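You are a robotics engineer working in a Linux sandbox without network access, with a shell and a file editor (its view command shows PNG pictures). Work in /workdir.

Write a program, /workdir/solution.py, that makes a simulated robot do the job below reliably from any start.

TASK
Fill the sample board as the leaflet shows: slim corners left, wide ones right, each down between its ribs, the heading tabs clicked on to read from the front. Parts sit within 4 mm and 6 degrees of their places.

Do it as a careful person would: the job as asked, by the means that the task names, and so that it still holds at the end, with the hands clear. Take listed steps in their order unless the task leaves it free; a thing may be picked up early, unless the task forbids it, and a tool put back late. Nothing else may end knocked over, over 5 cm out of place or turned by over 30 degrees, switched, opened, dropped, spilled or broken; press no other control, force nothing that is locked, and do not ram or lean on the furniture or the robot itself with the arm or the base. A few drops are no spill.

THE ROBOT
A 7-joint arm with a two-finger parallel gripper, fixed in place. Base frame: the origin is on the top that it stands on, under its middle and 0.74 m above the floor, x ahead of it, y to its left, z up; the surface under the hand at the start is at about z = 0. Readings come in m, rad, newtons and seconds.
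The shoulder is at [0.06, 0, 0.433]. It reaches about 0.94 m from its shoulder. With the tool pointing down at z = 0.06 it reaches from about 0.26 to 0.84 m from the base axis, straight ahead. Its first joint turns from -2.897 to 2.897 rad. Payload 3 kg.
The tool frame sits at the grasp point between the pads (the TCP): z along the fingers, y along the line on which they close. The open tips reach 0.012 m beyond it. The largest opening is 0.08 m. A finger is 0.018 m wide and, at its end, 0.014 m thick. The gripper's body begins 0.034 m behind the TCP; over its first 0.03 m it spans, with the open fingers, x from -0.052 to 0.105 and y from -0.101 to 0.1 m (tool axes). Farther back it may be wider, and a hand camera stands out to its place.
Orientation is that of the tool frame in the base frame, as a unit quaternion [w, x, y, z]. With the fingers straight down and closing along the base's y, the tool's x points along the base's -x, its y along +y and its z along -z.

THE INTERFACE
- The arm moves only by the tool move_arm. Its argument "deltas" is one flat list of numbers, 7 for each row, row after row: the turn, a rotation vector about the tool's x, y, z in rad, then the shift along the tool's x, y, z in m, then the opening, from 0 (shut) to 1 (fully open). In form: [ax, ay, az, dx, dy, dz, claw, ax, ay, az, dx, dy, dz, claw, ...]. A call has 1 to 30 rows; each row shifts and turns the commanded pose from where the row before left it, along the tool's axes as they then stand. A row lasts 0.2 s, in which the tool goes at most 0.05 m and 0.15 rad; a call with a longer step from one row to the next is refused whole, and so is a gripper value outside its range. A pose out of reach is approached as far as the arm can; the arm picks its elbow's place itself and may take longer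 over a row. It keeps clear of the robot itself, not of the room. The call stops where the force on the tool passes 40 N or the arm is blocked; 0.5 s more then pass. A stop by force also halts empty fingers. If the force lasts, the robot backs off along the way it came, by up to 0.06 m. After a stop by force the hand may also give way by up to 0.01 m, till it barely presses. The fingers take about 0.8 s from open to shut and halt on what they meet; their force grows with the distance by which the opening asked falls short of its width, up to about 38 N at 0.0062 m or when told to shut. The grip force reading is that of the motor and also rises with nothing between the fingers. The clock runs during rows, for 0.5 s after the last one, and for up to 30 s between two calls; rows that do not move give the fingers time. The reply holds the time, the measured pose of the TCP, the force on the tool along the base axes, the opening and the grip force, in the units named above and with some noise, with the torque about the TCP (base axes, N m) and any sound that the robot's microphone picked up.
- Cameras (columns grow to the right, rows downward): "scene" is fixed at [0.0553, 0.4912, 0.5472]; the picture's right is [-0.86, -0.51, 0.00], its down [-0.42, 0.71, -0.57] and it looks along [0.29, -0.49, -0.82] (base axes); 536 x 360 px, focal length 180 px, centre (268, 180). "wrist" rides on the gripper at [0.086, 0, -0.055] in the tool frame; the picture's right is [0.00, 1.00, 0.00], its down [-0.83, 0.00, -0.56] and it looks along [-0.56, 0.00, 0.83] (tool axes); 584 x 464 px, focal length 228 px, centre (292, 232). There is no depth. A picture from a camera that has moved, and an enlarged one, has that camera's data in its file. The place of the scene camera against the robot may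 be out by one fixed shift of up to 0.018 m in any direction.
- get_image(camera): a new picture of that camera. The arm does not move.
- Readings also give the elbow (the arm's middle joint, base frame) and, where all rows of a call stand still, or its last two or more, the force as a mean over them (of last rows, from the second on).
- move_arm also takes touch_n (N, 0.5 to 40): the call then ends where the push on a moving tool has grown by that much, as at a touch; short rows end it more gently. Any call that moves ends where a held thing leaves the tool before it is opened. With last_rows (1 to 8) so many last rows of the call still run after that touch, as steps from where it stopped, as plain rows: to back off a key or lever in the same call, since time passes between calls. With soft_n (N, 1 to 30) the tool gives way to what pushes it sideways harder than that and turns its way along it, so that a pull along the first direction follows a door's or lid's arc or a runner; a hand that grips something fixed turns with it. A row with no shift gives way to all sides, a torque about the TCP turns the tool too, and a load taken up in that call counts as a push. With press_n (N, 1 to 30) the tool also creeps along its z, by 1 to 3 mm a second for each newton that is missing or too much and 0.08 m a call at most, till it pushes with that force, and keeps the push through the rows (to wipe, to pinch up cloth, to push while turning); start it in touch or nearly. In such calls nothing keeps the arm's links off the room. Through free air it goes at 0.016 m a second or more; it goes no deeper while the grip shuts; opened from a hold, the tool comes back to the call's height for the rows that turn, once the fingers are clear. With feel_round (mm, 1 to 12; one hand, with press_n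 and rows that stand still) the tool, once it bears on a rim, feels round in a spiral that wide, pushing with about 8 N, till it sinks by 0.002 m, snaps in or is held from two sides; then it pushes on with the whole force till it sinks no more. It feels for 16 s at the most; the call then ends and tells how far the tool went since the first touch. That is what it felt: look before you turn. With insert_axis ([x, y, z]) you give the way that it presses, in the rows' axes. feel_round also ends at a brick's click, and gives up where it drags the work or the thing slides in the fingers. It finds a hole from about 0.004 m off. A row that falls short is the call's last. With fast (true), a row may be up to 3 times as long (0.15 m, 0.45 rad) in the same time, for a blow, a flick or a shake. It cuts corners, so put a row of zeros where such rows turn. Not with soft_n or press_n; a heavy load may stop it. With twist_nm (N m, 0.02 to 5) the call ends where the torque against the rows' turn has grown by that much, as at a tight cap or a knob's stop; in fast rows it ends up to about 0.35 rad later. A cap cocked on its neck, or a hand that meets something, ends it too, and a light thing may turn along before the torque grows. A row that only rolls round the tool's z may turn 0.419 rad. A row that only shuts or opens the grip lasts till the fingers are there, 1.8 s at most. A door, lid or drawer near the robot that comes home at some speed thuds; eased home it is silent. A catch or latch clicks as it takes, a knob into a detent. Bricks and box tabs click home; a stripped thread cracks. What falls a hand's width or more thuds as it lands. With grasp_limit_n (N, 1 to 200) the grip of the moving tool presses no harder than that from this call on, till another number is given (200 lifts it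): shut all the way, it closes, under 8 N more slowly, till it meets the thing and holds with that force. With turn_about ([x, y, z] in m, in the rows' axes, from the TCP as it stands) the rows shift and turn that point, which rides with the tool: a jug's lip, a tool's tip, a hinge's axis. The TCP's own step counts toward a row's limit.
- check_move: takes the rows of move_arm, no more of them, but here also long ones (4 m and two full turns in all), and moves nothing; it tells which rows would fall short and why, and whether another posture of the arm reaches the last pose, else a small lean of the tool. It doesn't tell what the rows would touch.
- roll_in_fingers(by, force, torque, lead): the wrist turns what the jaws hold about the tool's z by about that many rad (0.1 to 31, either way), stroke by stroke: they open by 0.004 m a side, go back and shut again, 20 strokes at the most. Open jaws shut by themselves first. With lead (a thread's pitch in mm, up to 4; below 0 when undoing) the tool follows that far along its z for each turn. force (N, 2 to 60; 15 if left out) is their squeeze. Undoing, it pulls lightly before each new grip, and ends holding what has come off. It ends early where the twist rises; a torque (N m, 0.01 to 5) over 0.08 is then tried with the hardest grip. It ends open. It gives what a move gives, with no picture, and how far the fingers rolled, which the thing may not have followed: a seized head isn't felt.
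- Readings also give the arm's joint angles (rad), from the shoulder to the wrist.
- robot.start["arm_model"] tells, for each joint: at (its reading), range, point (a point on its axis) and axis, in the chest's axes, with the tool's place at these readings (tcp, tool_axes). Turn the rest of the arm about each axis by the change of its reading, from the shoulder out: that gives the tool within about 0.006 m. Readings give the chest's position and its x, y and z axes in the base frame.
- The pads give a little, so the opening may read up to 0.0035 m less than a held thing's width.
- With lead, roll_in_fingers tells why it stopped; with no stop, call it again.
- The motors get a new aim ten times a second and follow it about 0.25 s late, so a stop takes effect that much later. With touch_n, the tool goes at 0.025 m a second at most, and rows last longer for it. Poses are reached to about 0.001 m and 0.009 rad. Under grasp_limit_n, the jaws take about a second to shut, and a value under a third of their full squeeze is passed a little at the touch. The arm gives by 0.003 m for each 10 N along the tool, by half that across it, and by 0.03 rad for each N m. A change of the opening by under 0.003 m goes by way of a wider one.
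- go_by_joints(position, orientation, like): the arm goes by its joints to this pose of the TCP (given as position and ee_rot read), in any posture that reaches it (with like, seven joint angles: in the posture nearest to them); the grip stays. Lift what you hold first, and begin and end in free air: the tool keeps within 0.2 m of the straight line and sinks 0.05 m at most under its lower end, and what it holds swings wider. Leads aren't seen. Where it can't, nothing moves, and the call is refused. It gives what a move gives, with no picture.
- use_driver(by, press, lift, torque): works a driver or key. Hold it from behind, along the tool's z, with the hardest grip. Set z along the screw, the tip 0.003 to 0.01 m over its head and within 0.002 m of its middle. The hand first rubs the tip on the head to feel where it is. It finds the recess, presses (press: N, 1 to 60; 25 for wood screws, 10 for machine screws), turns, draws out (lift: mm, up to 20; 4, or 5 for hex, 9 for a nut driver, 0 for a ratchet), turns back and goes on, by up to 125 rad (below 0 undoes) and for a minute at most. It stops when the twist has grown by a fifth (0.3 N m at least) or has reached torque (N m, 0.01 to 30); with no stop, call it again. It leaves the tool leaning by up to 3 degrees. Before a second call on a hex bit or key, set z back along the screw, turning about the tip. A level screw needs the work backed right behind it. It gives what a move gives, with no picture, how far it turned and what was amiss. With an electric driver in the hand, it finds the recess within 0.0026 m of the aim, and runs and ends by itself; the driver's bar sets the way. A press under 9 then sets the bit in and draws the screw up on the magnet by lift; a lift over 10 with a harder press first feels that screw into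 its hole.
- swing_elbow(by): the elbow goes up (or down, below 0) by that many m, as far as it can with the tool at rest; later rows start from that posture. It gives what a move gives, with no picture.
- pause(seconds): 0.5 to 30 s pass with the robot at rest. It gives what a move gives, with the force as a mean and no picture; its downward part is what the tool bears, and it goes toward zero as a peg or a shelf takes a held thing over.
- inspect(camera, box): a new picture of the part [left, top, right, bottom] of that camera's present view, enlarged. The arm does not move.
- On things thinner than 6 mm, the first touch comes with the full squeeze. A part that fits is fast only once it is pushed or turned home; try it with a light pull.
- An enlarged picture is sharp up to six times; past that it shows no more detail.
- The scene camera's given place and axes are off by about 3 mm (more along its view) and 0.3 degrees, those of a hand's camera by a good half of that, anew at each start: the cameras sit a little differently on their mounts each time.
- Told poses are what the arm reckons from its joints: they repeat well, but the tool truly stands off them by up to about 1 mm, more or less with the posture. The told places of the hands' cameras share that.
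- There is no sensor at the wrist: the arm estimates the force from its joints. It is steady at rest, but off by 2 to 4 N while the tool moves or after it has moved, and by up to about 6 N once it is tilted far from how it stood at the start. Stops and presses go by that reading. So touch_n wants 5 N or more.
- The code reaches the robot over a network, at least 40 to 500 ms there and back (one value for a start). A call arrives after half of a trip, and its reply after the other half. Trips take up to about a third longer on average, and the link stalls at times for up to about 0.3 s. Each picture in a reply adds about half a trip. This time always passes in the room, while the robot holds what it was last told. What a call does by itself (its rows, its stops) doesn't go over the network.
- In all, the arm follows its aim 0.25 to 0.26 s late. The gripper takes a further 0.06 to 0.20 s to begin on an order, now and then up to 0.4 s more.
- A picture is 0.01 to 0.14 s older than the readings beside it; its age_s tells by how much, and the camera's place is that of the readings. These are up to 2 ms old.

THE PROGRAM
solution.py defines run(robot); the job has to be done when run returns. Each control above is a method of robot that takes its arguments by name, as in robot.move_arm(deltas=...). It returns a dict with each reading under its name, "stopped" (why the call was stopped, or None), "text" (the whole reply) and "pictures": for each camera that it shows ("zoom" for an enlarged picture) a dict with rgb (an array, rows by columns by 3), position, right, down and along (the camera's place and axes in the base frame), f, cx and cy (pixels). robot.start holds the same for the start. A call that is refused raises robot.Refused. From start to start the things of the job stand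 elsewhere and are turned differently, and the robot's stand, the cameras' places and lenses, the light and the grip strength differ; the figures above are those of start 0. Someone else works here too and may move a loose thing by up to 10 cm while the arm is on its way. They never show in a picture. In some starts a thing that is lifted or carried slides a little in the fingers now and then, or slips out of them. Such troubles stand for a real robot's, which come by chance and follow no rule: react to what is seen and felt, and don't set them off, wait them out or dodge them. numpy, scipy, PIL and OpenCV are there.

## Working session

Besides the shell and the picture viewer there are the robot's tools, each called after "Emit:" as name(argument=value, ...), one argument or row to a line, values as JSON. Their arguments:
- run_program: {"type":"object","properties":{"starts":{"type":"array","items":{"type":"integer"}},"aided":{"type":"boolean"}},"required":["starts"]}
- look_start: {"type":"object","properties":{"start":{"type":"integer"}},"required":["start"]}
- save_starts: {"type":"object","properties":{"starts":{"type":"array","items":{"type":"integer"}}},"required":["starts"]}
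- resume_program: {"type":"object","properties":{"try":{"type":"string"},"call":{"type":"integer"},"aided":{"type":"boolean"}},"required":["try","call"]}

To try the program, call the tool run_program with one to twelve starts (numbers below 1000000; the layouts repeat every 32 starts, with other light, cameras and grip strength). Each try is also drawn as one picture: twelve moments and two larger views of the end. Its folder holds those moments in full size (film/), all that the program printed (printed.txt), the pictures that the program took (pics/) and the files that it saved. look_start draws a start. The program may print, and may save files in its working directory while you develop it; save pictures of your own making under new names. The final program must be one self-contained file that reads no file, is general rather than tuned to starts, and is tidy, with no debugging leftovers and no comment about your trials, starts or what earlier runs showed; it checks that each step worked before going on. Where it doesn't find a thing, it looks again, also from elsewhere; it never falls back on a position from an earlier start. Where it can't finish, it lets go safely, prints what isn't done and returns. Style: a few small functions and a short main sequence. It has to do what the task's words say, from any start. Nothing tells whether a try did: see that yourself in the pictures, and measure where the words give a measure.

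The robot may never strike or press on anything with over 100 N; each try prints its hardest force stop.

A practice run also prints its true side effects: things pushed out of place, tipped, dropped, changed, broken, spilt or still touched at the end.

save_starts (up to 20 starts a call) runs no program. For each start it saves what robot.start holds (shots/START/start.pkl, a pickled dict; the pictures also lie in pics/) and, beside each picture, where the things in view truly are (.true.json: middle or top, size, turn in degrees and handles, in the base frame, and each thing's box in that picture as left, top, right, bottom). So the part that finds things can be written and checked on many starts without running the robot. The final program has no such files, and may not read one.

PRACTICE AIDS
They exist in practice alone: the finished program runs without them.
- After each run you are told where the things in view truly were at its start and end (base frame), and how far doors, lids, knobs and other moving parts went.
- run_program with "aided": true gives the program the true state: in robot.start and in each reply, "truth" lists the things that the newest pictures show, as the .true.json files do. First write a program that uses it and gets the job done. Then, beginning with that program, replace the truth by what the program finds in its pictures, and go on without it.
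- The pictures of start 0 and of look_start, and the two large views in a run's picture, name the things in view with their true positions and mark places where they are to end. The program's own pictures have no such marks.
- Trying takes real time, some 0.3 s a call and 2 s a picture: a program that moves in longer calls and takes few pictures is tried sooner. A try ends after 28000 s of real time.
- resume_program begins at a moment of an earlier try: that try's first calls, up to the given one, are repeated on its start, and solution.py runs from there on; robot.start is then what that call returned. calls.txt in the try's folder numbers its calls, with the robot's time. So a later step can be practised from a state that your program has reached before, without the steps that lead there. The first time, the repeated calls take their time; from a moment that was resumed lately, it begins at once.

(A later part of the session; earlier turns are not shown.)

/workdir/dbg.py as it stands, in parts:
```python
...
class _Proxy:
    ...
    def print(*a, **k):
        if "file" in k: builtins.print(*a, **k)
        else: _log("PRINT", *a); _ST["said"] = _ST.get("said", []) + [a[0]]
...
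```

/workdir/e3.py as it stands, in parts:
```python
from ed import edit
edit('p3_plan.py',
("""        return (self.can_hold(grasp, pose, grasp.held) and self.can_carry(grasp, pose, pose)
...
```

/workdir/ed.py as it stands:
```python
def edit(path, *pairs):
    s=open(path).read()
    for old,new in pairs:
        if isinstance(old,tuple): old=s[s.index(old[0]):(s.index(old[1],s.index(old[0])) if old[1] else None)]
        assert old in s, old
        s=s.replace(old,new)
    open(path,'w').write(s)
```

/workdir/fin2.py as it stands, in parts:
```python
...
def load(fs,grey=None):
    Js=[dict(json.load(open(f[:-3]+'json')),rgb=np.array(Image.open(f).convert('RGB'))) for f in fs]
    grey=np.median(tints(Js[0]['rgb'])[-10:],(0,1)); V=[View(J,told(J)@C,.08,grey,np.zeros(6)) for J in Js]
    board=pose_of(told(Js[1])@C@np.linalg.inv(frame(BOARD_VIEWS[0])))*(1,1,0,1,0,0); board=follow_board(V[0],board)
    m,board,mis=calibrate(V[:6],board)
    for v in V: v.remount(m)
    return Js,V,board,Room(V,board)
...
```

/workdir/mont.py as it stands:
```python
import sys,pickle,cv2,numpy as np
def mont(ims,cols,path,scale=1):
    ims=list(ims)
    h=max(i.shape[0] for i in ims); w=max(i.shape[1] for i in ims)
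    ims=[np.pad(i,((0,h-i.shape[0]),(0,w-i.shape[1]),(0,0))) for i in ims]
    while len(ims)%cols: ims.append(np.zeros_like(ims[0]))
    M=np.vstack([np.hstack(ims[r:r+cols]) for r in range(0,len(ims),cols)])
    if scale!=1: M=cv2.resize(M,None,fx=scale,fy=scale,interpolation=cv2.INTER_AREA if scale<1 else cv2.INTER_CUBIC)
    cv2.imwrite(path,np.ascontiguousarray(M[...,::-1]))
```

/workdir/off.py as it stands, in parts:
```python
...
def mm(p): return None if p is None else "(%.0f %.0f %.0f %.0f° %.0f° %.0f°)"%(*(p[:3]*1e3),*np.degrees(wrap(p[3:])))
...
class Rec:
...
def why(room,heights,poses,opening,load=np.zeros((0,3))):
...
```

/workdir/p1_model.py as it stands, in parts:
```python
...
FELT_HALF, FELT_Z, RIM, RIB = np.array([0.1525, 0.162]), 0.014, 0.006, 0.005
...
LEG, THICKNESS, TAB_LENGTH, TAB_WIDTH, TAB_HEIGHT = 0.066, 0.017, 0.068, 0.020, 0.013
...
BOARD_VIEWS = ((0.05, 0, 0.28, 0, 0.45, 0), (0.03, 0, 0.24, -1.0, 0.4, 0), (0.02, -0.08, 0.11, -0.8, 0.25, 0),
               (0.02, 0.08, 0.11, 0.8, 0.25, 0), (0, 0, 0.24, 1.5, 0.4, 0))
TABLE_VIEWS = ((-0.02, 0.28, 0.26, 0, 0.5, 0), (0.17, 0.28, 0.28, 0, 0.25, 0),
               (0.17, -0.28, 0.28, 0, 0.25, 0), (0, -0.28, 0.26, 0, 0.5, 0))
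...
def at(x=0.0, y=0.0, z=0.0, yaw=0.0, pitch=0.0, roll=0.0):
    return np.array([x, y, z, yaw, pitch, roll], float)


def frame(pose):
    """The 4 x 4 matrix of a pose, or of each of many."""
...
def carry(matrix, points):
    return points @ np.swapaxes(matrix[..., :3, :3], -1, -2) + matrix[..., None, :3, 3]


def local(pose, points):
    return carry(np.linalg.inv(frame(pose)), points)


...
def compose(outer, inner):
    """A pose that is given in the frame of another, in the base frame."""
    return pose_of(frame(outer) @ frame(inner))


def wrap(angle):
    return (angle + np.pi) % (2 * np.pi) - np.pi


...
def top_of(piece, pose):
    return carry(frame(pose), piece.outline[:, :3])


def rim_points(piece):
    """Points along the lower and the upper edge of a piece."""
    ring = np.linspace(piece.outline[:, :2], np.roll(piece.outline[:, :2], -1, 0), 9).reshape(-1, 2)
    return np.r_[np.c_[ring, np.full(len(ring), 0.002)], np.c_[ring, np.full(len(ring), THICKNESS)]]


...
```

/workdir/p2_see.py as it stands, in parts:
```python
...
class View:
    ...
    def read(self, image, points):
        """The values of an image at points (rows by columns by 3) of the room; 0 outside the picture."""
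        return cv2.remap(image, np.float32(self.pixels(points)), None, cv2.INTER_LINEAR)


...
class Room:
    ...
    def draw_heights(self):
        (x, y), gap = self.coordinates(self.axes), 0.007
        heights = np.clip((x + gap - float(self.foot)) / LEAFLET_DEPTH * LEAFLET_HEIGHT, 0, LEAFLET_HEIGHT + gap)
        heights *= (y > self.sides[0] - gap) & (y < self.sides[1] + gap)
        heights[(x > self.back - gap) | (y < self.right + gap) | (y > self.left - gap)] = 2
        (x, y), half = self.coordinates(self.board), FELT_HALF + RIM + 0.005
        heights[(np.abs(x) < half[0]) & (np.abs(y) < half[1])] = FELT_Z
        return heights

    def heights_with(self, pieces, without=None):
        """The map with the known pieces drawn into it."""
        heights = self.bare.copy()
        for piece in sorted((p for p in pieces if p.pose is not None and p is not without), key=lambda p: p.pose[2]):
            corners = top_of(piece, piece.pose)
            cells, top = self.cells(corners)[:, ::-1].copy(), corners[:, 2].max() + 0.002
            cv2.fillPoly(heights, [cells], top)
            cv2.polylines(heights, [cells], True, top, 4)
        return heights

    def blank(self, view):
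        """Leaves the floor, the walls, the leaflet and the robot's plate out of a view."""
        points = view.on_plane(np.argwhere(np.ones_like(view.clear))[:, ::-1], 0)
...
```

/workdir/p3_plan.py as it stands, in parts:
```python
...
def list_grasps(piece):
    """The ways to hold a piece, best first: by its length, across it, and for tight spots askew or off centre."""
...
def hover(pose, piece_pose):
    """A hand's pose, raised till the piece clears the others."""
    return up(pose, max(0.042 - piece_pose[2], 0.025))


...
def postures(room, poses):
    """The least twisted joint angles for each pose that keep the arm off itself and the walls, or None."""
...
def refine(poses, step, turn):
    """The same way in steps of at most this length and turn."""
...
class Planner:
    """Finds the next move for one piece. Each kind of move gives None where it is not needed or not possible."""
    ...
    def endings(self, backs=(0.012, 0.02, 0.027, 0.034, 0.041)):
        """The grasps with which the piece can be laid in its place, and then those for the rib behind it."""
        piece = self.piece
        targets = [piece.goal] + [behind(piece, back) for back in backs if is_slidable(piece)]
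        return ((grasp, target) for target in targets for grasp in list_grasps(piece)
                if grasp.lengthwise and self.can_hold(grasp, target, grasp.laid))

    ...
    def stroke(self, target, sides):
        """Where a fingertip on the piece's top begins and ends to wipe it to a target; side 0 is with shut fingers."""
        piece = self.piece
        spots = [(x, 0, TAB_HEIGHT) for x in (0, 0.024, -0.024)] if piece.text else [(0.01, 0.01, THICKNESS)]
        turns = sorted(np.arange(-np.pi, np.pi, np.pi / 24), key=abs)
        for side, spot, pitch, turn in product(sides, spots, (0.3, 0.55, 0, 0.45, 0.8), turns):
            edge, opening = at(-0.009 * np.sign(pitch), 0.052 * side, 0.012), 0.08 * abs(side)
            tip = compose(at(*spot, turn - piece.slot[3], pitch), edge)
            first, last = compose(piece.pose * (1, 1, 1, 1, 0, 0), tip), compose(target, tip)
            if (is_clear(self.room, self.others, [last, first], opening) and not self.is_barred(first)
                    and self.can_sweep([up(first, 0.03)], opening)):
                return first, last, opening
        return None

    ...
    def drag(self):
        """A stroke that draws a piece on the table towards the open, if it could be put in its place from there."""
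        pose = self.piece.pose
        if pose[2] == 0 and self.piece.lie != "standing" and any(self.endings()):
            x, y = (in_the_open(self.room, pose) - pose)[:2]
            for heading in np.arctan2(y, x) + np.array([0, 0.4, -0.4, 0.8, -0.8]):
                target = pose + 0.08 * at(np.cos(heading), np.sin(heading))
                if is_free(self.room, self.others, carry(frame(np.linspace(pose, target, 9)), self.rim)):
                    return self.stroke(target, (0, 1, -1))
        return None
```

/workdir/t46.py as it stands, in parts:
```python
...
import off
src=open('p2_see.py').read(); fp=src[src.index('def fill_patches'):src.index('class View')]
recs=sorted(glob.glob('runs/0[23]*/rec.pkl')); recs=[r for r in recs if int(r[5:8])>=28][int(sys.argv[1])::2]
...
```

```bash
cd /workdir && cat > t57.py <<'E'
from off import *
room,P=pickle.load(open('/tmp/s200.pkl','rb')); p=P[11]; b=room.board
pl=Planner(room,P,p,compose(b,TABLE_VIEWS[3]),[])
for g in list_grasps(p):
    w=pl.way(pl.start,p.pose,g.pose)
    if why(room,pl.heights,w[-2:],g.opening)=='ok':
        way=refine(w,.02,.2); J=postures(room,way); k=np.abs(np.diff(J[:,3:],axis=0)).max(1).argmax()
        print(len(way),k)
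        for i in range(max(k-3,0),len(way),2): print(mm(way[i]),J[i].round(2))
        break
E
python t57.py; cat t7.py
```

```text
44 25
(452 396 131 157° 31° 0°) [ 1.04  0.58 -0.2   2.15 -1.04  0.47 -0.91]
(452 433 122 169° 31° 0°) [ 1.13  0.65 -0.27  2.08 -1.07  0.37 -1.01]
(452 471 113 180° 31° 0°) [ 1.59  0.87 -0.65  2.1  -0.2   0.07 -1.76]
(452 508 105 -170° 31° 0°) [ 1.55  0.92 -0.6   2.02 -0.08  0.01 -2.01]
(452 545 96 -160° 31° 0°) [ 1.48  0.96 -0.52  1.92 -0.01 -0.04 -2.24]
(452 581 88 -150° 31° 0°) [ 1.39  1.01 -0.41  1.8   0.03 -0.06 -2.46]
(452 618 80 -140° 31° 0°) [ 1.27  1.06 -0.29  1.67  0.01 -0.06 -2.66]
(459 652 73 -135° 32° 0°) [ 1.19  1.13 -0.21  1.5  -0.07 -0.   -2.71]
(474 683 66 -135° 32° 0°) [ 1.14  1.23 -0.17  1.28 -0.15  0.11 -2.66]
(490 714 60 -135° 32° 0°) [ 1.1   1.38 -0.12  0.99 -0.18  0.25 -2.66]
(490 714 32 -135° 32° 0°) [ 1.09  1.49 -0.12  0.86 -0.18  0.27 -2.66]
from off import *
def dry(run,s):
    job=Rec(run,s).job(); print('START',s,mm(job.room.board),[p.name for p in job.pieces if p.pose is None or p.pose[2]!=0],flush=True)
    for p in job.pieces:
        if p.pose is None: continue
        for k in range(5):
            t0=time.time(); P=Planner(job.room,job.pieces,p,job.arm.pose,[])
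            if can_be_pushed_home(p):
                plan=P.stroke(p.goal,(0,)); print('      slide',plan and mm(plan[0])); break
            plan=P.lift()
            if plan:
                g,T=plan
                if T is not p.goal and (V or T[2]>0): print('   ',p.name,mm(p.pose),'grasp',mm(g.pose),'->',mm(T) if T[2]==0 else 'behind %.0f'%(np.linalg.norm((T-p.goal)[:2])*1e3),'%.1fs'%(time.time()-t0))
                p.pose=T
                if T is p.goal: break
            else:
                plan=P.drag(); print('    DRAG',p.name,mm(p.pose),plan and (mm(plan[0]),mm(plan[1]),plan[2]),'%.1fs'%(time.time()-t0))
                if not plan: break
                p.pose=p.pose+plan[1]-plan[0]; p.pose[2]=0; p.pose[4:]=0
        else: print('    LOOP',p.name)
        p.pose=p.goal
V=0
for s in sys.argv[2:]: dry(int(sys.argv[1]),int(s))
```

```bash
cd /workdir && nproc && free -g | head -2 && cat > t58.py <<'E'
from off import *
import os
# cache one first survey for each layout
best={}
for f in sorted(glob.glob('runs/0[23]*/rec.pkl')):
    run,s=f.split('/')[1].split('_start'); best.setdefault(int(s)%32,[]).append((int(run),int(s)))
os.makedirs('/tmp/lay',exist_ok=True)
for l in range(32):
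    for run,s in best.get(l,[])[::-1]:
        try:
            job=Rec(run,s).job()
            if all(p.pose is not None and p.pose[2]==0 for p in job.pieces):
                pickle.dump((job.room,job.pieces),open(f'/tmp/lay/{l}.pkl','wb')); print(l,run,s,end=' | ',flush=True); break
        except Exception as e: pass
    else: print('\nNONE',l,best.get(l))
E
python t58.py
```

```text
2
               total        used        free      shared  buff/cache   available
Mem:               3           0           3           0           0           3
0 30 32 | 1 33 65 | 2 29 2 | 3 28 3 | 4 29 4 | 5 21 5 | 6 29 6 | 7 29 7 | 8 30 40 | 9 30 41 | 10 33 74 | 11 30 43 | 12 30 44 | 
NONE 13 None
14 31 46 | 15 31 47 | 16 29 16 | 17 31 49 | 18 31 50 | 
NONE 19 None

NONE 20 None
21 33 85 | 22 28 22 | 23 21 23 | 24 33 56 | 25 32 57 | 26 21 26 | 27 32 59 | 28 32 60 | 29 28 29 | 30 32 62 | 31 33 63 | 
```

```bash
cd /workdir && cat > t59.py <<'E'
from off import *
import os,signal
# t59.py PART N [near]: a piece is moved up to 10 cm; is there a plan to the end?
def is_possible(room,P,p,pose):
    pts=carry(frame(pose),rim_points(p)); x,y,_=local(room.axes,pts).T
    if x.max()>room.back-.003 or y.max()>room.left-.003 or y.min()<room.right+.003 or x.min()<room.front+.02: return False
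    if ((x>room.foot-.003)&(y>room.sides[0]-.003)&(y<room.sides[1]+.003)).any(): return False
    if (np.abs(local(room.board,pts)[:,:2])<FELT_HALF+RIM+.003).all(1).any(): return False
    if ((pts[:,0]<.149)&(pts[:,1]>-.133)&(pts[:,1]<.22)).any(): return False
    return all(np.linalg.norm(pts[:,None]-carry(frame(q.pose),rim_points(q)),axis=-1).min()>.008 and np.linalg.norm(pts.mean(0)-carry(frame(q.pose),rim_points(q)).mean(0))>.02 for q in P if q is not p)
def solve(room,P,p,start):
    log=[]
    for k in range(6):
        kind,plan=next_move(room,P,p,start)
        log.append(kind)
        if kind is None: return False,log
        if kind=='push': return True,log
        if kind=='lift':
            g,T=plan; start=hover(compose(T,g.laid),T); p.pose=T
            if T is p.goal: return True,log
        else: p.pose=p.pose+plan[1]-plan[0]; p.pose[2]=0; p.pose[4:]=0; start=compose(room.board,TABLE_VIEWS[3])
    return False,log
def next_move(room,P,p,start):
    pl=Planner(room,P,p,start,[])
    for kind in ('push','lift','drag'):
        if plan:=getattr(pl,kind)(): return kind,plan
    return None,None
def middle(p,pose): return carry(frame(pose),rim_points(p)).mean(0)
def case(l,i,pose):
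    room,P=pickle.load(open(f'/tmp/lay/{l}.pkl','rb'))
    for q in P[:i]: q.pose,q.seated=q.goal,True
    if pose is not None: P[i].pose=np.array(pose)
    return room,P,P[i]
if __name__=='__main__':
    rng=np.random.default_rng(int(sys.argv[1])); L=sorted(int(f[:-4]) for f in os.listdir('/tmp/lay'))
    for n in range(int(sys.argv[2])):
        l,i=int(rng.choice(L)),int(rng.integers(18)); room,P,p=case(l,i,None)
        for _ in range(200):
            a=rng.uniform(0,7); pose=p.pose+at(yaw=rng.uniform(-np.pi,np.pi)); pose[:2]+=(middle(p,p.pose)-middle(p,pose))[:2]+rng.uniform(.04,.1)*np.array([np.cos(a),np.sin(a)])
            if is_possible(room,P,p,pose): break
        else: continue
        p.pose=pose; t0=time.time(); ok,log=solve(room,P,p,compose(room.board,TABLE_VIEWS[3]))
        print(json.dumps([l,i,pose.round(4).tolist(),ok,log,round(time.time()-t0,1)]),flush=True)
E
sed -i 's/^import os,signal/import os,json/' t59.py
export OMP_NUM_THREADS=1 OPENBLAS_NUM_THREADS=1; (timeout 560 python t59.py 1 1000 > /tmp/mc1.txt 2>&1 &) ; timeout 560 python t59.py 2 1000 > /tmp/mc2.txt 2>&1; cat /tmp/mc1.txt /tmp/mc2.txt | wc -l; cat /tmp/mc1.txt /tmp/mc2.txt | grep -v true
```

```text
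1815
[23, 9, [0.1243, -0.1585, 0.0, -0.9098, 0.0, 0.0], false, [null], 2.8]
[16, 16, [0.6957, 0.4865, 0.0, 0.6979, 0.0, 0.0], false, [null], 1.8]
[5, 17, [0.7006, -0.3237, 0.0, -1.5954, 0.0, 0.0], false, [null], 1.7]
[21, 16, [0.6431, 0.6687, 0.0, -1.8701, 0.0, 0.0], false, [null], 4.3]
[24, 9, [0.1657, -0.2043, 0.0, 6.3389, 0.0, 0.0], false, [null], 2.1]
[7, 0, [0.432, 0.5416, 0.0, -0.6206, 0.0, 0.0], false, [null], 2.3]
[23, 2, [0.3923, -0.2717, 0.0, 0.304, 0.0, 0.0], false, [null], 2.0]
[1, 16, [0.7042, 0.6209, 0.0, -1.3231, 0.0, 0.0], false, [null], 1.8]
[27, 2, [0.2828, -0.2182, 0.0, -0.0336, 0.0, 0.0], false, [null], 2.1]
[24, 11, [0.4642, 0.7688, 0.0, 4.8422, 0.0, 0.0], false, [null], 4.2]
[2, 11, [0.632, 0.7533, 0.0, 3.0349, 0.0, 0.0], false, [null], 4.6]
[30, 16, [0.6924, 0.4688, 0.0, -2.2538, 0.0, 0.0], false, [null], 1.9]
[6, 17, [0.7203, -0.1561, 0.0, -1.4623, 0.0, 0.0], false, [null], 1.6]
[12, 16, [0.7053, 0.3398, 0.0, -2.7372, 0.0, 0.0], false, [null], 1.1]
[15, 17, [0.7058, -0.0662, 0.0, 3.7201, 0.0, 0.0], false, [null], 1.1]
[9, 16, [0.6917, 0.5255, 0.0, -1.3575, 0.0, 0.0], false, [null], 2.2]
[18, 17, [0.7125, -0.1567, 0.0, -4.5364, 0.0, 0.0], false, [null], 1.7]
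[22, 11, [0.5016, 0.7656, 0.0, 3.6393, 0.0, 0.0], false, [null], 3.7]
[1, 16, [0.6871, 0.6065, 0.0, 1.2989, 0.0, 0.0], false, [null], 2.4]
[9, 9, [0.1222, -0.2308, 0.0, 0.5704, 0.0, 0.0], false, [null], 2.2]
[22, 16, [0.6992, 0.6096, 0.0, 1.1962, 0.0, 0.0], false, [null], 2.0]
[23, 16, [0.6816, 0.4646, 0.0, -3.0086, 0.0, 0.0], false, [null], 1.0]
[30, 9, [0.1342, -0.1331, 0.0, 4.1577, 0.0, 0.0], false, [null], 2.4]
[12, 16, [0.7124, 0.3431, 0.0, 1.0732, 0.0, 0.0], false, [null], 1.7]
[6, 6, [0.5026, -0.0285, 0.0, 3.8351, 0.0, 0.0], false, [null], 1.9]
[1, 16, [0.706, 0.5513, 0.0, -0.5089, 0.0, 0.0], false, [null], 2.3]
[24, 11, [0.533, 0.7501, 0.0, 4.7326, 0.0, 0.0], false, [null], 5.4]
[29, 11, [0.5432, 0.5693, 0.0, 0.3347, 0.0, 0.0], false, [null], 2.2]
[7, 16, [0.6039, 0.7048, 0.0, -3.2036, 0.0, 0.0], false, [null], 9.0]
[18, 17, [0.7083, -0.1078, 0.0, -3.1739, 0.0, 0.0], false, [null], 0.9]
[12, 16, [0.6718, 0.2832, 0.0, -3.9933, 0.0, 0.0], false, [null], 1.0]
[8, 14, [0.3971, -0.1516, 0.0, 3.2797, 0.0, 0.0], false, [null], 1.9]
[11, 2, [0.3494, -0.3015, 0.0, 3.4894, 0.0, 0.0], false, [null], 1.8]
[1, 0, [0.455, 0.3799, 0.0, -0.0213, 0.0, 0.0], false, [null], 4.1]
[7, 16, [0.6417, 0.7218, 0.0, -3.0387, 0.0, 0.0], false, [null], 6.5]
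[24, 16, [0.6897, 0.5632, 0.0, 1.3122, 0.0, 0.0], false, [null], 1.9]
[22, 16, [0.6727, 0.6489, 0.0, -0.7802, 0.0, 0.0], false, [null], 3.6]
[5, 7, [0.4374, 0.3572, 0.0, 0.8575, 0.0, 0.0], false, [null], 2.0]
[2, 16, [0.6431, 0.5215, 0.0, 0.3817, 0.0, 0.0], false, [null], 1.1]
[25, 7, [0.492, 0.5717, 0.0, 1.6177, 0.0, 0.0], false, [null], 2.1]
[2, 16, [0.7092, 0.6193, 0.0, -3.1524, 0.0, 0.0], false, [null], 1.5]
[27, 11, [0.4257, 0.7728, 0.0, 4.0227, 0.0, 0.0], false, [null], 2.7]
[27, 4, [0.2001, -0.0102, 0.0, 4.4802, 0.0, 0.0], false, [null], 0.9]
[22, 17, [0.7002, 0.0173, 0.0, -1.268, 0.0, 0.0], false, [null], 1.6]
[10, 9, [0.1786, -0.1912, 0.0, -0.3434, 0.0, 0.0], false, [null], 2.2]
[24, 5, [0.3631, -0.0032, 0.0, -0.6497, 0.0, 0.0], false, [null], 2.1]
[22, 2, [0.261, -0.1799, 0.0, -0.0737, 0.0, 0.0], false, [null], 2.7]
[8, 11, [0.5497, 0.7647, 0.0, 4.218, 0.0, 0.0], false, [null], 4.1]
[4, 9, [0.1116, -0.1426, 0.0, 4.8236, 0.0, 0.0], false, [null], 2.7]
[27, 2, [0.2922, -0.2165, 0.0, -0.0468, 0.0, 0.0], false, [null], 2.1]
[0, 0, [0.3068, 0.4384, 0.0, -0.4805, 0.0, 0.0], false, [null], 2.3]
```

```bash
cd /workdir && cat dbg.py | head -80; grep -l "not where it was" runs/0[23]*/log.txt runs/03*/printed.txt 2>/dev/null | tr '\n' ' '; ls runs | grep -c '^0[23]'
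```

```text
# ======== dev only
import pickle as _pk, time as _t, traceback as _tb
_CAP = 1800
_LOG = open("log.txt", "w"); _REC = []; _ST = {"truth": None, "n": 0, "pic": 0}
def _log(*a): print(f"[{_ST['n']}]", *a, file=_LOG, flush=True)
def _mm(p): return None if p is None else "(%.1f %.1f %.1f %.1f°" % (p[0]*1e3, p[1]*1e3, p[2]*1e3, np.degrees(wrap(p[3]))) + (" %.0f° %.0f°)" % tuple(np.degrees(p[4:])) if np.abs(p[4:]).max() > .008 else ")")
def _true(piece):
    name = piece.colour + " heading tab" if piece.text else piece.name + " sample"
    for t in _ST["truth"] or []:
        if t["name"] == name:
            a = np.radians(t["yaw"] + 90); c = np.array(t["centre"]); tilt = np.radians(t["tilt"])
            if piece.text: return at(c[0], c[1], c[2] - .007, wrap(a - np.pi / 2), tilt)
            return at(*(c[:2] + np.array([np.cos(a), np.sin(a)]) * (.0467 + .707 * piece.width) / 2), c[2] - .009, wrap(a + .75 * np.pi), tilt)
def _side(out):
    b = bearing(out["position"]); return (np.array(out["elbow"]) - SHOULDER) @ [-np.sin(b), np.cos(b), 0]
class _Proxy:
    def __init__(s, r): s.r = r; s.start = r.start; s.Refused = r.Refused
    def __getattr__(s, k):
        def f(**kw):
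            _ST["n"] += 1
            _ST["k"] = k
            if _ST["n"] > _CAP: raise RuntimeError("call cap")
            try: out = getattr(s.r, k)(**kw)
            except s.Refused as e: _log("REFUSED", k, str(e)[:150]); raise
            if "like" in kw and np.abs(np.array(kw["like"]) - out["joint angles"]).max() > .25: _log("POSTURE", np.round(kw["like"], 2), np.round(out["joint angles"], 2))
            if k in ("get_image", "inspect"): _ST["truth"] = out.get("truth"); _ST["pic"] += 1; _ST["last"] = out["pictures"]
            elif k == "check_move":
                if "every row is in reach" not in out["text"]: _log("  check:", out["text"][:150].replace("\n", " "))
            else:
                extra = [l for l in out["text"].split("\n") if not l.startswith(("clock", "position", "ee_rot", "wrist_force", "ft_torque", "gripper_width", "grip_force", "joint angles", "elbow", "chest", "mean force", "joints allow", "head pan", "hardest press", "stops so far", "stopped in"))]
                _log(" ", k, len(kw.get("deltas", [])) // 7, {a: b for a, b in kw.items() if a not in ("deltas", "insert_axis", "position", "orientation", "like")} or "", np.round(np.array(out["position"]) * 1e3, 1).tolist(), "w%.1f" % (out["gripper_width"] * 1e3), "F", np.round(out["wrist_force"]).tolist(), "q4 %.2f side %.0f t%.0f" % (out["joint angles"][3], _side(out) * 1e3, out["clock"]), (out["stopped"] or "").split(";")[0], " ".join(extra)[:260])
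                if "leant" in out["text"] or "thud" in out["text"]: _log("ALERT", " ".join(extra)[:200])
            return out
        return f
def _wrap(owner, name, after):
    old = owner[name] if isinstance(owner, dict) else getattr(owner, name)
    def new(*a, **k):
        out = old(*a, **k); after(out, *a, **k); return out
    if isinstance(owner, dict): owner[name] = new
    else: setattr(owner, name, new)
_G = globals()
def _a_fit(out, *a): _ST["score"] = out[1]; _ST["fit"] = out[0]
_wrap(_G, "fit", _a_fit)
def _a_refit(out, piece, view, start, spread, steps, place=frame):
    M = place(_ST["fit"][None])[0]; e = pose_of(M); T = _true(piece)
    _log("refit" if place is frame else "held ", piece.name, "pic", _ST["pic"], "score %.2f" % _ST["score"], "moved", _mm(_ST["fit"] - start), "err", None if T is None else _mm(e - T), "true-goal", None if T is None or piece.goal is None or np.linalg.norm(T[:2] - piece.goal[:2]) > .06 else _mm(T - piece.goal))
    _REC.append(dict(kind="refit", pic=_ST["pic"], piece=piece.name, start=start, fit=_ST["fit"], M=M, M0=place(start[None])[0], true=T, held=place is not frame, score=_ST["score"]))
_wrap(_G, "refit", _a_refit)
def _a_look(out, job): _REC.append(dict(kind="look", pic=_ST["pic"], picture=dict(_ST["last"]["wrist"], rgb=np.uint8(_ST["last"]["wrist"]["rgb"])), hand=job.arm.hand, width=job.arm.width, truth=_ST["truth"]))
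_wrap(Job, "look", _a_look)
for _n in ("lift", "turn"): _wrap(Planner, _n, lambda out, pl, _n=_n: (_n == "turn") == (pl.piece.lie == "over") and _log("CHOOSE", pl.piece.name, pl.piece.lie, "at", _mm(pl.piece.pose), *(("grasp", _mm(out[0].pose), "w", out[0].width, "to", "goal" if out[1] is pl.piece.goal else _mm(out[1])) if out else ("NO WAY",))))
_wrap(Planner, "stroke", lambda out, pl, *a: _log("CHOOSE stroke", pl.piece.name, "at", _mm(pl.piece.pose), *((_mm(out[0]), _mm(out[1]), out[2]) if out else ("NO WAY",))))
_wrap(Job, "seat", lambda out, job, p, hand: _log("SEAT", p.name, out, _mm(job.arm.pose - hand), job.arm.clicked))
def _a_find(out, job, *a, **k):
    _ST["job"] = job
    _REC.append(dict(kind="survey", pic=_ST["pic"], mount=job.mount, board=job.room.board, poses=[p.pose for p in job.pieces], seated=[p.seated for p in job.pieces]))
    _log("FOUND", "; ".join(f"{p.name[:-7] if not p.text else p.name}:{'=' if p.seated else _mm(p.pose)}{'' if p.lie == 'up' else p.lie}" for p in job.pieces))
_wrap(Job, "survey", _a_find)
_wrap(_G, "calibrate", lambda out, *a: _log("CAL", np.round(out[0] * 1e3, 1), _mm(out[1]), round(out[2], 3)))
_wrap(Arm, "hop", lambda out, arm, room, pose: None if "go_by_joints" == _ST.get("k") else _log("  ROWS instead of joints", _ST.get("refused"))) 
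_wrap(Planner, "tipping_way", lambda out, pl, pose, sides: pose is pl.piece.pose and _log("CHOOSE topple", pl.piece.name, "at", _mm(pl.piece.pose), *((_mm(out[1]), _mm(out[2])) if out else ("NO WAY",))))
_wrap(Planner, "tow", lambda out, pl, home: out and _log("CHOOSE tow stroke", pl.piece.name, *((_mm(out[0]), _mm(out[1])) if out else ("NO WAY",))))
_wrap(Job, "recheck", lambda out, job, p, e: p.lie == "up" or _log("LIE", p.name, p.lie))
_run = run
def run(robot):
    global print
    import builtins
    def print(*a, **k):
        if "file" in k: builtins.print(*a, **k)
        else: _log("PRINT", *a); _ST["said"] = _ST.get("said", []) + [a[0]]
    t0 = _t.process_time()
    try: _run(_Proxy(robot))
    except Exception: _log(_tb.format_exc()); print(_tb.format_exc()[-400:])
    import resource; _log("cpu", _t.process_time() - t0, "MB", resource.getrusage(0).ru_maxrss >> 10)
    builtins.print(len(_ST.get("said", [])), "prints; last:", _ST.get("said", [""])[-1])
    job = _ST.get("job")
    if job: _pk.dump(dict(rec=_REC, grey=job.grey, mount=job.mount, board=job.room.board), open("rec.pkl", "wb"))
runs/021_start10/log.txt runs/021_start22/log.txt runs/021_start23/log.txt runs/021_start29/log.txt runs/028_start16/log.txt runs/028_start22/log.txt runs/028_start25/log.txt runs/028_start29/log.txt runs/029_start4/log.txt runs/030_start32/log.txt runs/030_start41/log.txt runs/030_start44/log.txt runs/032_start62/log.txt runs/035_start200/printed.txt 53
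```

```bash
cd /workdir && cat > t60.py <<'E'
from off import *
# pieces on the table whose true pose changed between two looks by > 2.5 cm while not being held
for f in sorted(glob.glob('runs/0[23]*/rec.pkl')):
    try: D=pickle.load(open(f,'rb'))
    except Exception: continue
    last={}; touched=set()
    for r in D['rec']:
        if r['kind']=='refit' and r.get('held'): touched.add(r['piece'].split()[0]+r['piece'].split()[1])
        if r['kind']=='look' and r.get('truth'):
            for t in r['truth']:
                n=t['name']; c=np.array(t['centre'])
                if n in last and c[2]<.012 and last[n][0][2]<.012 and .02<np.linalg.norm(c-last[n][0])<.13 and last[n][2] is False and r['width']>.02:
                    print(f.split('/')[1],r['pic'],n[:22],last[n][0][:2],c[:2],'%.0f mm %.0f°'%(np.linalg.norm(c-last[n][0])*1e3,np.degrees(wrap(np.radians(t['yaw']-last[n][1])))))
                last[n]=(c,t['yaw'],(n in last and last[n][2]) or bool(np.linalg.norm(c[:2]-r['hand'][:2,3])<.03 and r['hand'][2,3]<.07))
E
python t60.py
```

```text
021_start10 32 wide white corner samp [0.319 0.658] [0.265 0.62 ] 66 mm 3°
021_start10 39 medium black corner sa [ 0.212 -0.084] [ 0.323 -0.049] 116 mm 0°
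021_start22 23 medium red corner samp [0.371 0.037] [0.342 0.028] 30 mm 3°
021_start29 11 sample board [0.329 0.125] [0.273 0.145] 59 mm 0°
028_start22 57 wide brown corner samp [0.558 0.677] [0.622 0.657] 67 mm 0°
029_start4 64 medium black corner sa [ 0.224 -0.161] [ 0.203 -0.109] 56 mm 1°
029_start4 76 medium black corner sa [ 0.203 -0.109] [ 0.28  -0.139] 83 mm 7°
029_start6 11 sample board [0.332 0.137] [0.361 0.127] 31 mm 0°
029_start7 40 medium black corner sa [0.184 0.092] [0.215 0.095] 31 mm 0°
030_start32 14 slim brown corner samp [0.175 0.515] [0.102 0.526] 74 mm -1°
030_start41 53 wide black corner samp [ 0.447 -0.128] [ 0.394 -0.209] 97 mm -11°
030_start43 51 medium black corner sa [ 0.189 -0.148] [ 0.273 -0.17 ] 87 mm -3°
030_start44 14 slim white corner samp [0.328 0.277] [0.319 0.334] 58 mm -8°
031_start56 38 medium black corner sa [ 0.181 -0.094] [ 0.255 -0.09 ] 74 mm 0°
032_start60 11 slim red corner sample [0.442 0.183] [0.42  0.204] 30 mm 3°
032_start62 38 wide black corner samp [ 0.439 -0.137] [ 0.501 -0.193] 84 mm -21°
033_start56 38 medium black corner sa [ 0.181 -0.094] [ 0.258 -0.092] 77 mm -1°
033_start65 61 medium black corner sa [ 0.18  -0.091] [ 0.203 -0.084] 24 mm -13°
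033_start85 39 medium black corner sa [ 0.204 -0.01 ] [0.32  0.003] 117 mm -20°
```

```bash
cd /workdir && for f in p1_model p2_see p3_plan p4_act; do cp $f.py old/${f}_j.py; done && cat > /tmp/e.py <<'E'
from ed import edit
edit('p2_see.py',(('''    def heights_with(self, pieces, without=None):''','''        return heights

    def blank'''),'''    def heights_with(self, pieces, without=None):
        """The map with the known pieces drawn into it; one that is left out leaves bare table, if it lay on that."""
        heights = self.bare.copy()
        for piece in sorted((p for p in pieces if p.pose is not None), key=lambda p: (p.pose[2], p is without)):
            if piece is not without or piece.pose[2] == 0:
                corners = top_of(piece, piece.pose)
                cells, top = self.cells(corners)[:, ::-1].copy(), (corners[:, 2].max() + 0.002) * (piece is not without)
                cv2.fillPoly(heights, [cells], top)
                cv2.polylines(heights, [cells], True, top, 4)
        return heights

    def blank'''))
E
cat ed.py; python - <<'E'
import sys; sys.path.insert(0,'/workdir'); exec(open('/tmp/e.py').read())
E
grep -n -A14 "def heights_with" p2_see.py
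cat > t61.py <<'E'
from t59 import *
cases=[json.loads(l) for f in sys.argv[1:] for l in open(f) if 'true' not in l]
for l,i,pose,*_ in cases:
    room,P,p=case(l,i,pose); ok,log=solve(room,P,p,compose(room.board,TABLE_VIEWS[3]))
    if not ok:
        x,y,_=local(room.axes,top_of(p,np.array(pose))).T
        print(json.dumps([l,i,pose,ok,log]),'#back %.0f left %.0f right %.0f leaf %.0f'%tuple(1e3*np.array([room.back-x.max(),room.left-y.max(),y.min()-room.right,max(y.min()-room.sides[1],room.sides[0]-y.max(),room.foot-x.max())])),flush=True)
E
python t61.py /tmp/mc1.txt /tmp/mc2.txt
```

```text
def edit(path, *pairs):
    s=open(path).read()
    for old,new in pairs:
        if isinstance(old,tuple): old=s[s.index(old[0]):(s.index(old[1],s.index(old[0])) if old[1] else None)]
        assert old in s, old
        s=s.replace(old,new)
    open(path,'w').write(s)
204:    def heights_with(self, pieces, without=None):
205-        """The map with the known pieces drawn into it; one that is left out leaves bare table, if it lay on that."""
206-        heights = self.bare.copy()
207-        for piece in sorted((p for p in pieces if p.pose is not None), key=lambda p: (p.pose[2], p is without)):
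208-            if piece is not without or piece.pose[2] == 0:
209-                corners = top_of(piece, piece.pose)
210-                cells, top = self.cells(corners)[:, ::-1].copy(), (corners[:, 2].max() + 0.002) * (piece is not without)
211-                cv2.fillPoly(heights, [cells], top)
212-                cv2.polylines(heights, [cells], True, top, 4)
213-        return heights
214-
215-    def blank        return heights
216-
217-    def blank(self, view):
218-        """Leaves the floor, the walls, the leaflet and the robot's plate out of a view."""Traceback (most recent call last):
  File "/workdir/t61.py", line 1, in <module>
    from t59 import *
  File "/workdir/t59.py", line 1, in <module>
    from off import *
  File "/workdir/off.py", line 3, in <module>
    for f in sorted(glob.glob('p[0-9]_*.py')): exec(compile(open(f).read(),f,'exec'))
                                                    ~~~~~~~^^^^^^^^^^^^^^^^^^^^^^^^^
  File "p2_see.py", line 215
    def blank        return heights
                     ^^^^^^
SyntaxError: expected '('
```

```bash
cd /workdir && sed -i '215,216d' p2_see.py && sed -n 210,218p p2_see.py && python t61.py /tmp/mc1.txt /tmp/mc2.txt
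```

```text
                cells, top = self.cells(corners)[:, ::-1].copy(), (corners[:, 2].max() + 0.002) * (piece is not without)
                cv2.fillPoly(heights, [cells], top)
                cv2.polylines(heights, [cells], True, top, 4)
        return heights

    def blank(self, view):
        """Leaves the floor, the walls, the leaflet and the robot's plate out of a view."""
        points = view.on_plane(np.argwhere(np.ones_like(view.clear))[:, ::-1], 0)
        on_table = (self.under(points) < 0.02) & (local(self.axes, points)[:, 0] > self.front + 0.02)
[23, 9, [0.1243, -0.1585, 0.0, -0.9098, 0.0, 0.0], false, [null]] #back 561 left 865 right 66 leaf 366
[16, 16, [0.6957, 0.4865, 0.0, 0.6979, 0.0, 0.0], false, [null]] #back 19 left 226 right 735 leaf 15
[5, 17, [0.7006, -0.3237, 0.0, -1.5954, 0.0, 0.0], false, [null]] #back 33 left 734 right 219 leaf 14
[21, 16, [0.6431, 0.6687, 0.0, -1.8701, 0.0, 0.0], false, [null]] #back 83 left 88 right 863 leaf 111
[24, 9, [0.1657, -0.2043, 0.0, 6.3389, 0.0, 0.0], false, [null]] #back 515 left 932 right 21 leaf 323
[1, 16, [0.7042, 0.6209, 0.0, -1.3231, 0.0, 0.0], false, [null]] #back 28 left 90 right 861 leaf 125
[27, 2, [0.2828, -0.2182, 0.0, -0.0336, 0.0, 0.0], false, [null]] #back 349 left 948 right 6 leaf 226
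[24, 11, [0.4642, 0.7688, 0.0, 4.8422, 0.0, 0.0], false, [null]] #back 209 left 19 right 927 leaf 211
[2, 11, [0.632, 0.7533, 0.0, 3.0349, 0.0, 0.0], false, [null]] #back 114 left 36 right 915 leaf 193
[30, 16, [0.6924, 0.4688, 0.0, -2.2538, 0.0, 0.0], false, [null]] #back 29 left 244 right 714 leaf 10
[6, 17, [0.7203, -0.1561, 0.0, -1.4623, 0.0, 0.0], false, [null]] #back 11 left 766 right 188 leaf 43
[9, 16, [0.6917, 0.5255, 0.0, -1.3575, 0.0, 0.0], false, [null]] #back 38 left 184 right 767 leaf 47
[18, 17, [0.7125, -0.1567, 0.0, -4.5364, 0.0, 0.0], false, [null]] #back 18 left 766 right 185 leaf 45
[22, 11, [0.5016, 0.7656, 0.0, 3.6393, 0.0, 0.0], false, [null]] #back 214 left 31 right 923 leaf 201
[1, 16, [0.6871, 0.6065, 0.0, 1.2989, 0.0, 0.0], false, [null]] #back 44 left 104 right 846 leaf 110
[9, 9, [0.1222, -0.2308, 0.0, 0.5704, 0.0, 0.0], false, [null]] #back 569 left 911 right 46 leaf 372
[22, 16, [0.6992, 0.6096, 0.0, 1.1962, 0.0, 0.0], false, [null]] #back 26 left 152 right 800 leaf 78
[23, 16, [0.6816, 0.4646, 0.0, -3.0086, 0.0, 0.0], false, [null]] #back 30 left 268 right 726 leaf 6
[30, 9, [0.1342, -0.1331, 0.0, 4.1577, 0.0, 0.0], false, [null]] #back 560 left 879 right 79 leaf 365
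[12, 16, [0.7124, 0.3431, 0.0, 1.0732, 0.0, 0.0], false, [null]] #back 7 left 170 right 783 leaf 60
[1, 16, [0.706, 0.5513, 0.0, -0.5089, 0.0, 0.0], false, [null]] #back 9 left 169 right 801 leaf 65
[24, 11, [0.533, 0.7501, 0.0, 4.7326, 0.0, 0.0], false, [null]] #back 142 left 45 right 908 leaf 192
[7, 16, [0.6039, 0.7048, 0.0, -3.2036, 0.0, 0.0], false, [null]] #back 106 left 130 right 867 leaf 148
[18, 17, [0.7083, -0.1078, 0.0, -3.1739, 0.0, 0.0], false, [null]] #back 4 left 741 right 258 leaf 20
[7, 16, [0.6417, 0.7218, 0.0, -3.0387, 0.0, 0.0], false, [null]] #back 68 left 111 right 883 leaf 164
[24, 16, [0.6897, 0.5632, 0.0, 1.3122, 0.0, 0.0], false, [null]] #back 34 left 198 right 751 leaf 35
[22, 16, [0.6727, 0.6489, 0.0, -0.7802, 0.0, 0.0], false, [null]] #back 43 left 117 right 844 leaf 122
[5, 7, [0.4374, 0.3572, 0.0, 0.8575, 0.0, 0.0], false, [null]] #back 266 left 27 right 933 leaf 211
[2, 16, [0.6431, 0.5215, 0.0, 0.3817, 0.0, 0.0], false, [null]] #back 68 left 253 right 727 leaf 5
[2, 16, [0.7092, 0.6193, 0.0, -3.1524, 0.0, 0.0], false, [null]] #back 3 left 167 right 836 leaf 114
[27, 11, [0.4257, 0.7728, 0.0, 4.0227, 0.0, 0.0], false, [null]] #back 220 left 23 right 934 leaf 216
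[27, 4, [0.2001, -0.0102, 0.0, 4.4802, 0.0, 0.0], false, [null]] #back 433 left 806 right 149 leaf 240
[22, 17, [0.7002, 0.0173, 0.0, -1.268, 0.0, 0.0], false, [null]] #back 27 left 744 right 208 leaf 22
[10, 9, [0.1786, -0.1912, 0.0, -0.3434, 0.0, 0.0], false, [null]] #back 452 left 924 right 15 leaf 260
[24, 5, [0.3631, -0.0032, 0.0, -0.6497, 0.0, 0.0], false, [null]] #back 320 left 746 right 181 leaf 128
[22, 2, [0.261, -0.1799, 0.0, -0.0737, 0.0, 0.0], false, [null]] #back 420 left 911 right 41 leaf 223
[8, 11, [0.5497, 0.7647, 0.0, 4.218, 0.0, 0.0], false, [null]] #back 138 left 32 right 923 leaf 201
[4, 9, [0.1116, -0.1426, 0.0, 4.8236, 0.0, 0.0], false, [null]] #back 569 left 880 right 67 leaf 373
[27, 2, [0.2922, -0.2165, 0.0, -0.0468, 0.0, 0.0], false, [null]] #back 339 left 946 right 7 leaf 225
```

```bash
cd /workdir && cat > /tmp/e.py <<'E'
from ed import edit
edit('p3_plan.py',('''        spots = [(x, 0, TAB_HEIGHT) for x in (0, 0.024, -0.024)] if piece.text else [(0.01, 0.01, THICKNESS)]
        turns = sorted(np.arange(-np.pi, np.pi, np.pi / 24), key=abs)
        for side, spot, pitch, turn in product(sides, spots, (0.3, 0.55, 0, 0.45, 0.8), turns):''',
'''        spots = [(0.01, 0.01, THICKNESS)] + [(0.055, 0.005, THICKNESS), (0.005, 0.055, THICKNESS)] * (1 in sides)
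        spots = [(x, 0, TAB_HEIGHT) for x in (0, 0.024, -0.024)] if piece.text else spots
        turns = sorted(np.arange(-np.pi, np.pi, np.pi / 24), key=abs)
        for side, spot, pitch, turn in product(sides, spots, (0.3, 0.55, 0, 0.45, 0.8), turns):'''),
('''                    return self.stroke(target, (0, 1, -1))
''','''                    if stroke := self.stroke(target, (0, 1, -1)):
                        return stroke
'''))
edit('t59.py',('''    pl=Planner(room,P,p,start,[])
    for kind in ('push','lift','drag'):
        if plan:=getattr(pl,kind)(): return kind,plan
''','''    for k,s in enumerate([start]+[compose(room.board,BOARD_VIEWS[k]) for k in (0,1,4)]):
        pl=Planner(room,P,p,s,[])
        for kind in ('push','lift','drag'):
            if plan:=getattr(pl,kind)():
                if k: print('     start',k,kind)
                return kind,plan
'''))
E
python - <<'E'
import sys; sys.path.insert(0,'/workdir'); exec(open('/tmp/e.py').read())
E
echo '[8, 11, [0.546,0.736,0,2.11,0,0], false]' >> /tmp/mc1.txt
export OMP_NUM_THREADS=1 OPENBLAS_NUM_THREADS=1; (timeout 570 python t61.py /tmp/mc1.txt > /tmp/r1.txt &); time timeout 570 python t61.py /tmp/mc2.txt > /tmp/r2.txt; sleep 5; cat /tmp/r1.txt /tmp/r2.txt
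```

```text
[16, 16, [0.6957, 0.4865, 0.0, 0.6979, 0.0, 0.0], false, [null]] #back 19 left 226 right 735 leaf 15
[5, 17, [0.7006, -0.3237, 0.0, -1.5954, 0.0, 0.0], false, [null]] #back 33 left 734 right 219 leaf 14
[21, 16, [0.6431, 0.6687, 0.0, -1.8701, 0.0, 0.0], false, [null]] #back 83 left 88 right 863 leaf 111
[1, 16, [0.7042, 0.6209, 0.0, -1.3231, 0.0, 0.0], false, [null]] #back 28 left 90 right 861 leaf 125
[2, 11, [0.632, 0.7533, 0.0, 3.0349, 0.0, 0.0], false, [null]] #back 114 left 36 right 915 leaf 193
[30, 16, [0.6924, 0.4688, 0.0, -2.2538, 0.0, 0.0], false, [null]] #back 29 left 244 right 714 leaf 10
[6, 17, [0.7203, -0.1561, 0.0, -1.4623, 0.0, 0.0], false, [null]] #back 11 left 766 right 188 leaf 43
     start 1 drag
[18, 17, [0.7125, -0.1567, 0.0, -4.5364, 0.0, 0.0], false, [null]] #back 18 left 766 right 185 leaf 45
     start 1 drag
[22, 16, [0.6992, 0.6096, 0.0, 1.1962, 0.0, 0.0], false, [null]] #back 26 left 152 right 800 leaf 78
[23, 16, [0.6816, 0.4646, 0.0, -3.0086, 0.0, 0.0], false, [null]] #back 30 left 268 right 726 leaf 6
[12, 16, [0.7124, 0.3431, 0.0, 1.0732, 0.0, 0.0], false, [null]] #back 7 left 170 right 783 leaf 60
[7, 16, [0.6039, 0.7048, 0.0, -3.2036, 0.0, 0.0], false, [null]] #back 106 left 130 right 867 leaf 148
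[18, 17, [0.7083, -0.1078, 0.0, -3.1739, 0.0, 0.0], false, [null]] #back 4 left 741 right 258 leaf 20
[7, 16, [0.6417, 0.7218, 0.0, -3.0387, 0.0, 0.0], false, [null]] #back 68 left 111 right 883 leaf 164
[24, 16, [0.6897, 0.5632, 0.0, 1.3122, 0.0, 0.0], false, [null]] #back 34 left 198 right 751 leaf 35
[22, 16, [0.6727, 0.6489, 0.0, -0.7802, 0.0, 0.0], false, [null]] #back 43 left 117 right 844 leaf 122
[5, 7, [0.4374, 0.3572, 0.0, 0.8575, 0.0, 0.0], false, [null]] #back 266 left 27 right 933 leaf 211
[2, 16, [0.6431, 0.5215, 0.0, 0.3817, 0.0, 0.0], false, [null]] #back 68 left 253 right 727 leaf 5
[2, 16, [0.7092, 0.6193, 0.0, -3.1524, 0.0, 0.0], false, [null]] #back 3 left 167 right 836 leaf 114
[27, 4, [0.2001, -0.0102, 0.0, 4.4802, 0.0, 0.0], false, [null]] #back 433 left 806 right 149 leaf 240
[22, 17, [0.7002, 0.0173, 0.0, -1.268, 0.0, 0.0], false, [null]] #back 27 left 744 right 208 leaf 22
[24, 5, [0.3631, -0.0032, 0.0, -0.6497, 0.0, 0.0], false, [null]] #back 320 left 746 right 181 leaf 128
real	4m21.094s
user	4m18.452s
sys	0m0.245s
```

```bash
cd /workdir && cat > t62.py <<'E'
from t59 import *
from collections import Counter
ims=[]
for l,i,pose in ([24, 5, [0.3631, -0.0032, 0.0, -0.6497, 0.0, 0.0]],[27, 4, [0.2001, -0.0102, 0.0, 4.4802, 0.0, 0.0]],[5, 7, [0.4374, 0.3572, 0.0, 0.8575, 0.0, 0.0]],[7, 16, [0.6039, 0.7048, 0.0, -3.2036, 0.0, 0.0]]):
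    room,P,p=case(l,i,pose); pl=Planner(room,P,p,compose(room.board,BOARD_VIEWS[0]),[])
    print(l,len(list(pl.endings())),sum(map(pl.can_take,list_grasps(p))),Counter(why(room,pl.heights,pl.way(pl.start,p.pose,g.pose)[-2:],g.opening).split(' ')[0] for g in list_grasps(p)))
    H=np.dstack([np.uint8(np.clip(h*6000,0,255)) for h in (pl.heights,pl.others,pl.others)]); c=room.cells(p.pose[:3]); H=cv2.copyMakeBorder(H,150,150,150,150,0)
    ims.append(np.ascontiguousarray(H[c[0]:c[0]+300,c[1]:c[1]+300][::-1,::-1]))
mont(ims,4,'v/a.png')
E
python t62.py
```

```text
24 44 0 Counter({'fing2': 653, 'fing0': 651, 'hand1': 138, 'hand2': 72, 'ok': 34})
27 33 40 Counter({'hand0': 1057, 'hand1': 193, 'ok': 70, 'joint': 56, 'fing2': 53, 'hand2': 51, 'fing0': 51, 'walls': 6, 'jump': 5, 'fing3': 2, 'fing1': 2, 'hand3': 2})
5 149 0 Counter({'hand0': 1304, 'hand1': 185, 'fing0': 32, 'fing2': 25, 'fing1': 2})
7 7 0 Counter({'no': 405, 'hand2': 174, 'hand0': 116, 'hand1': 28, 'fing2': 23, 'fing0': 19, 'hand3': 3})
```

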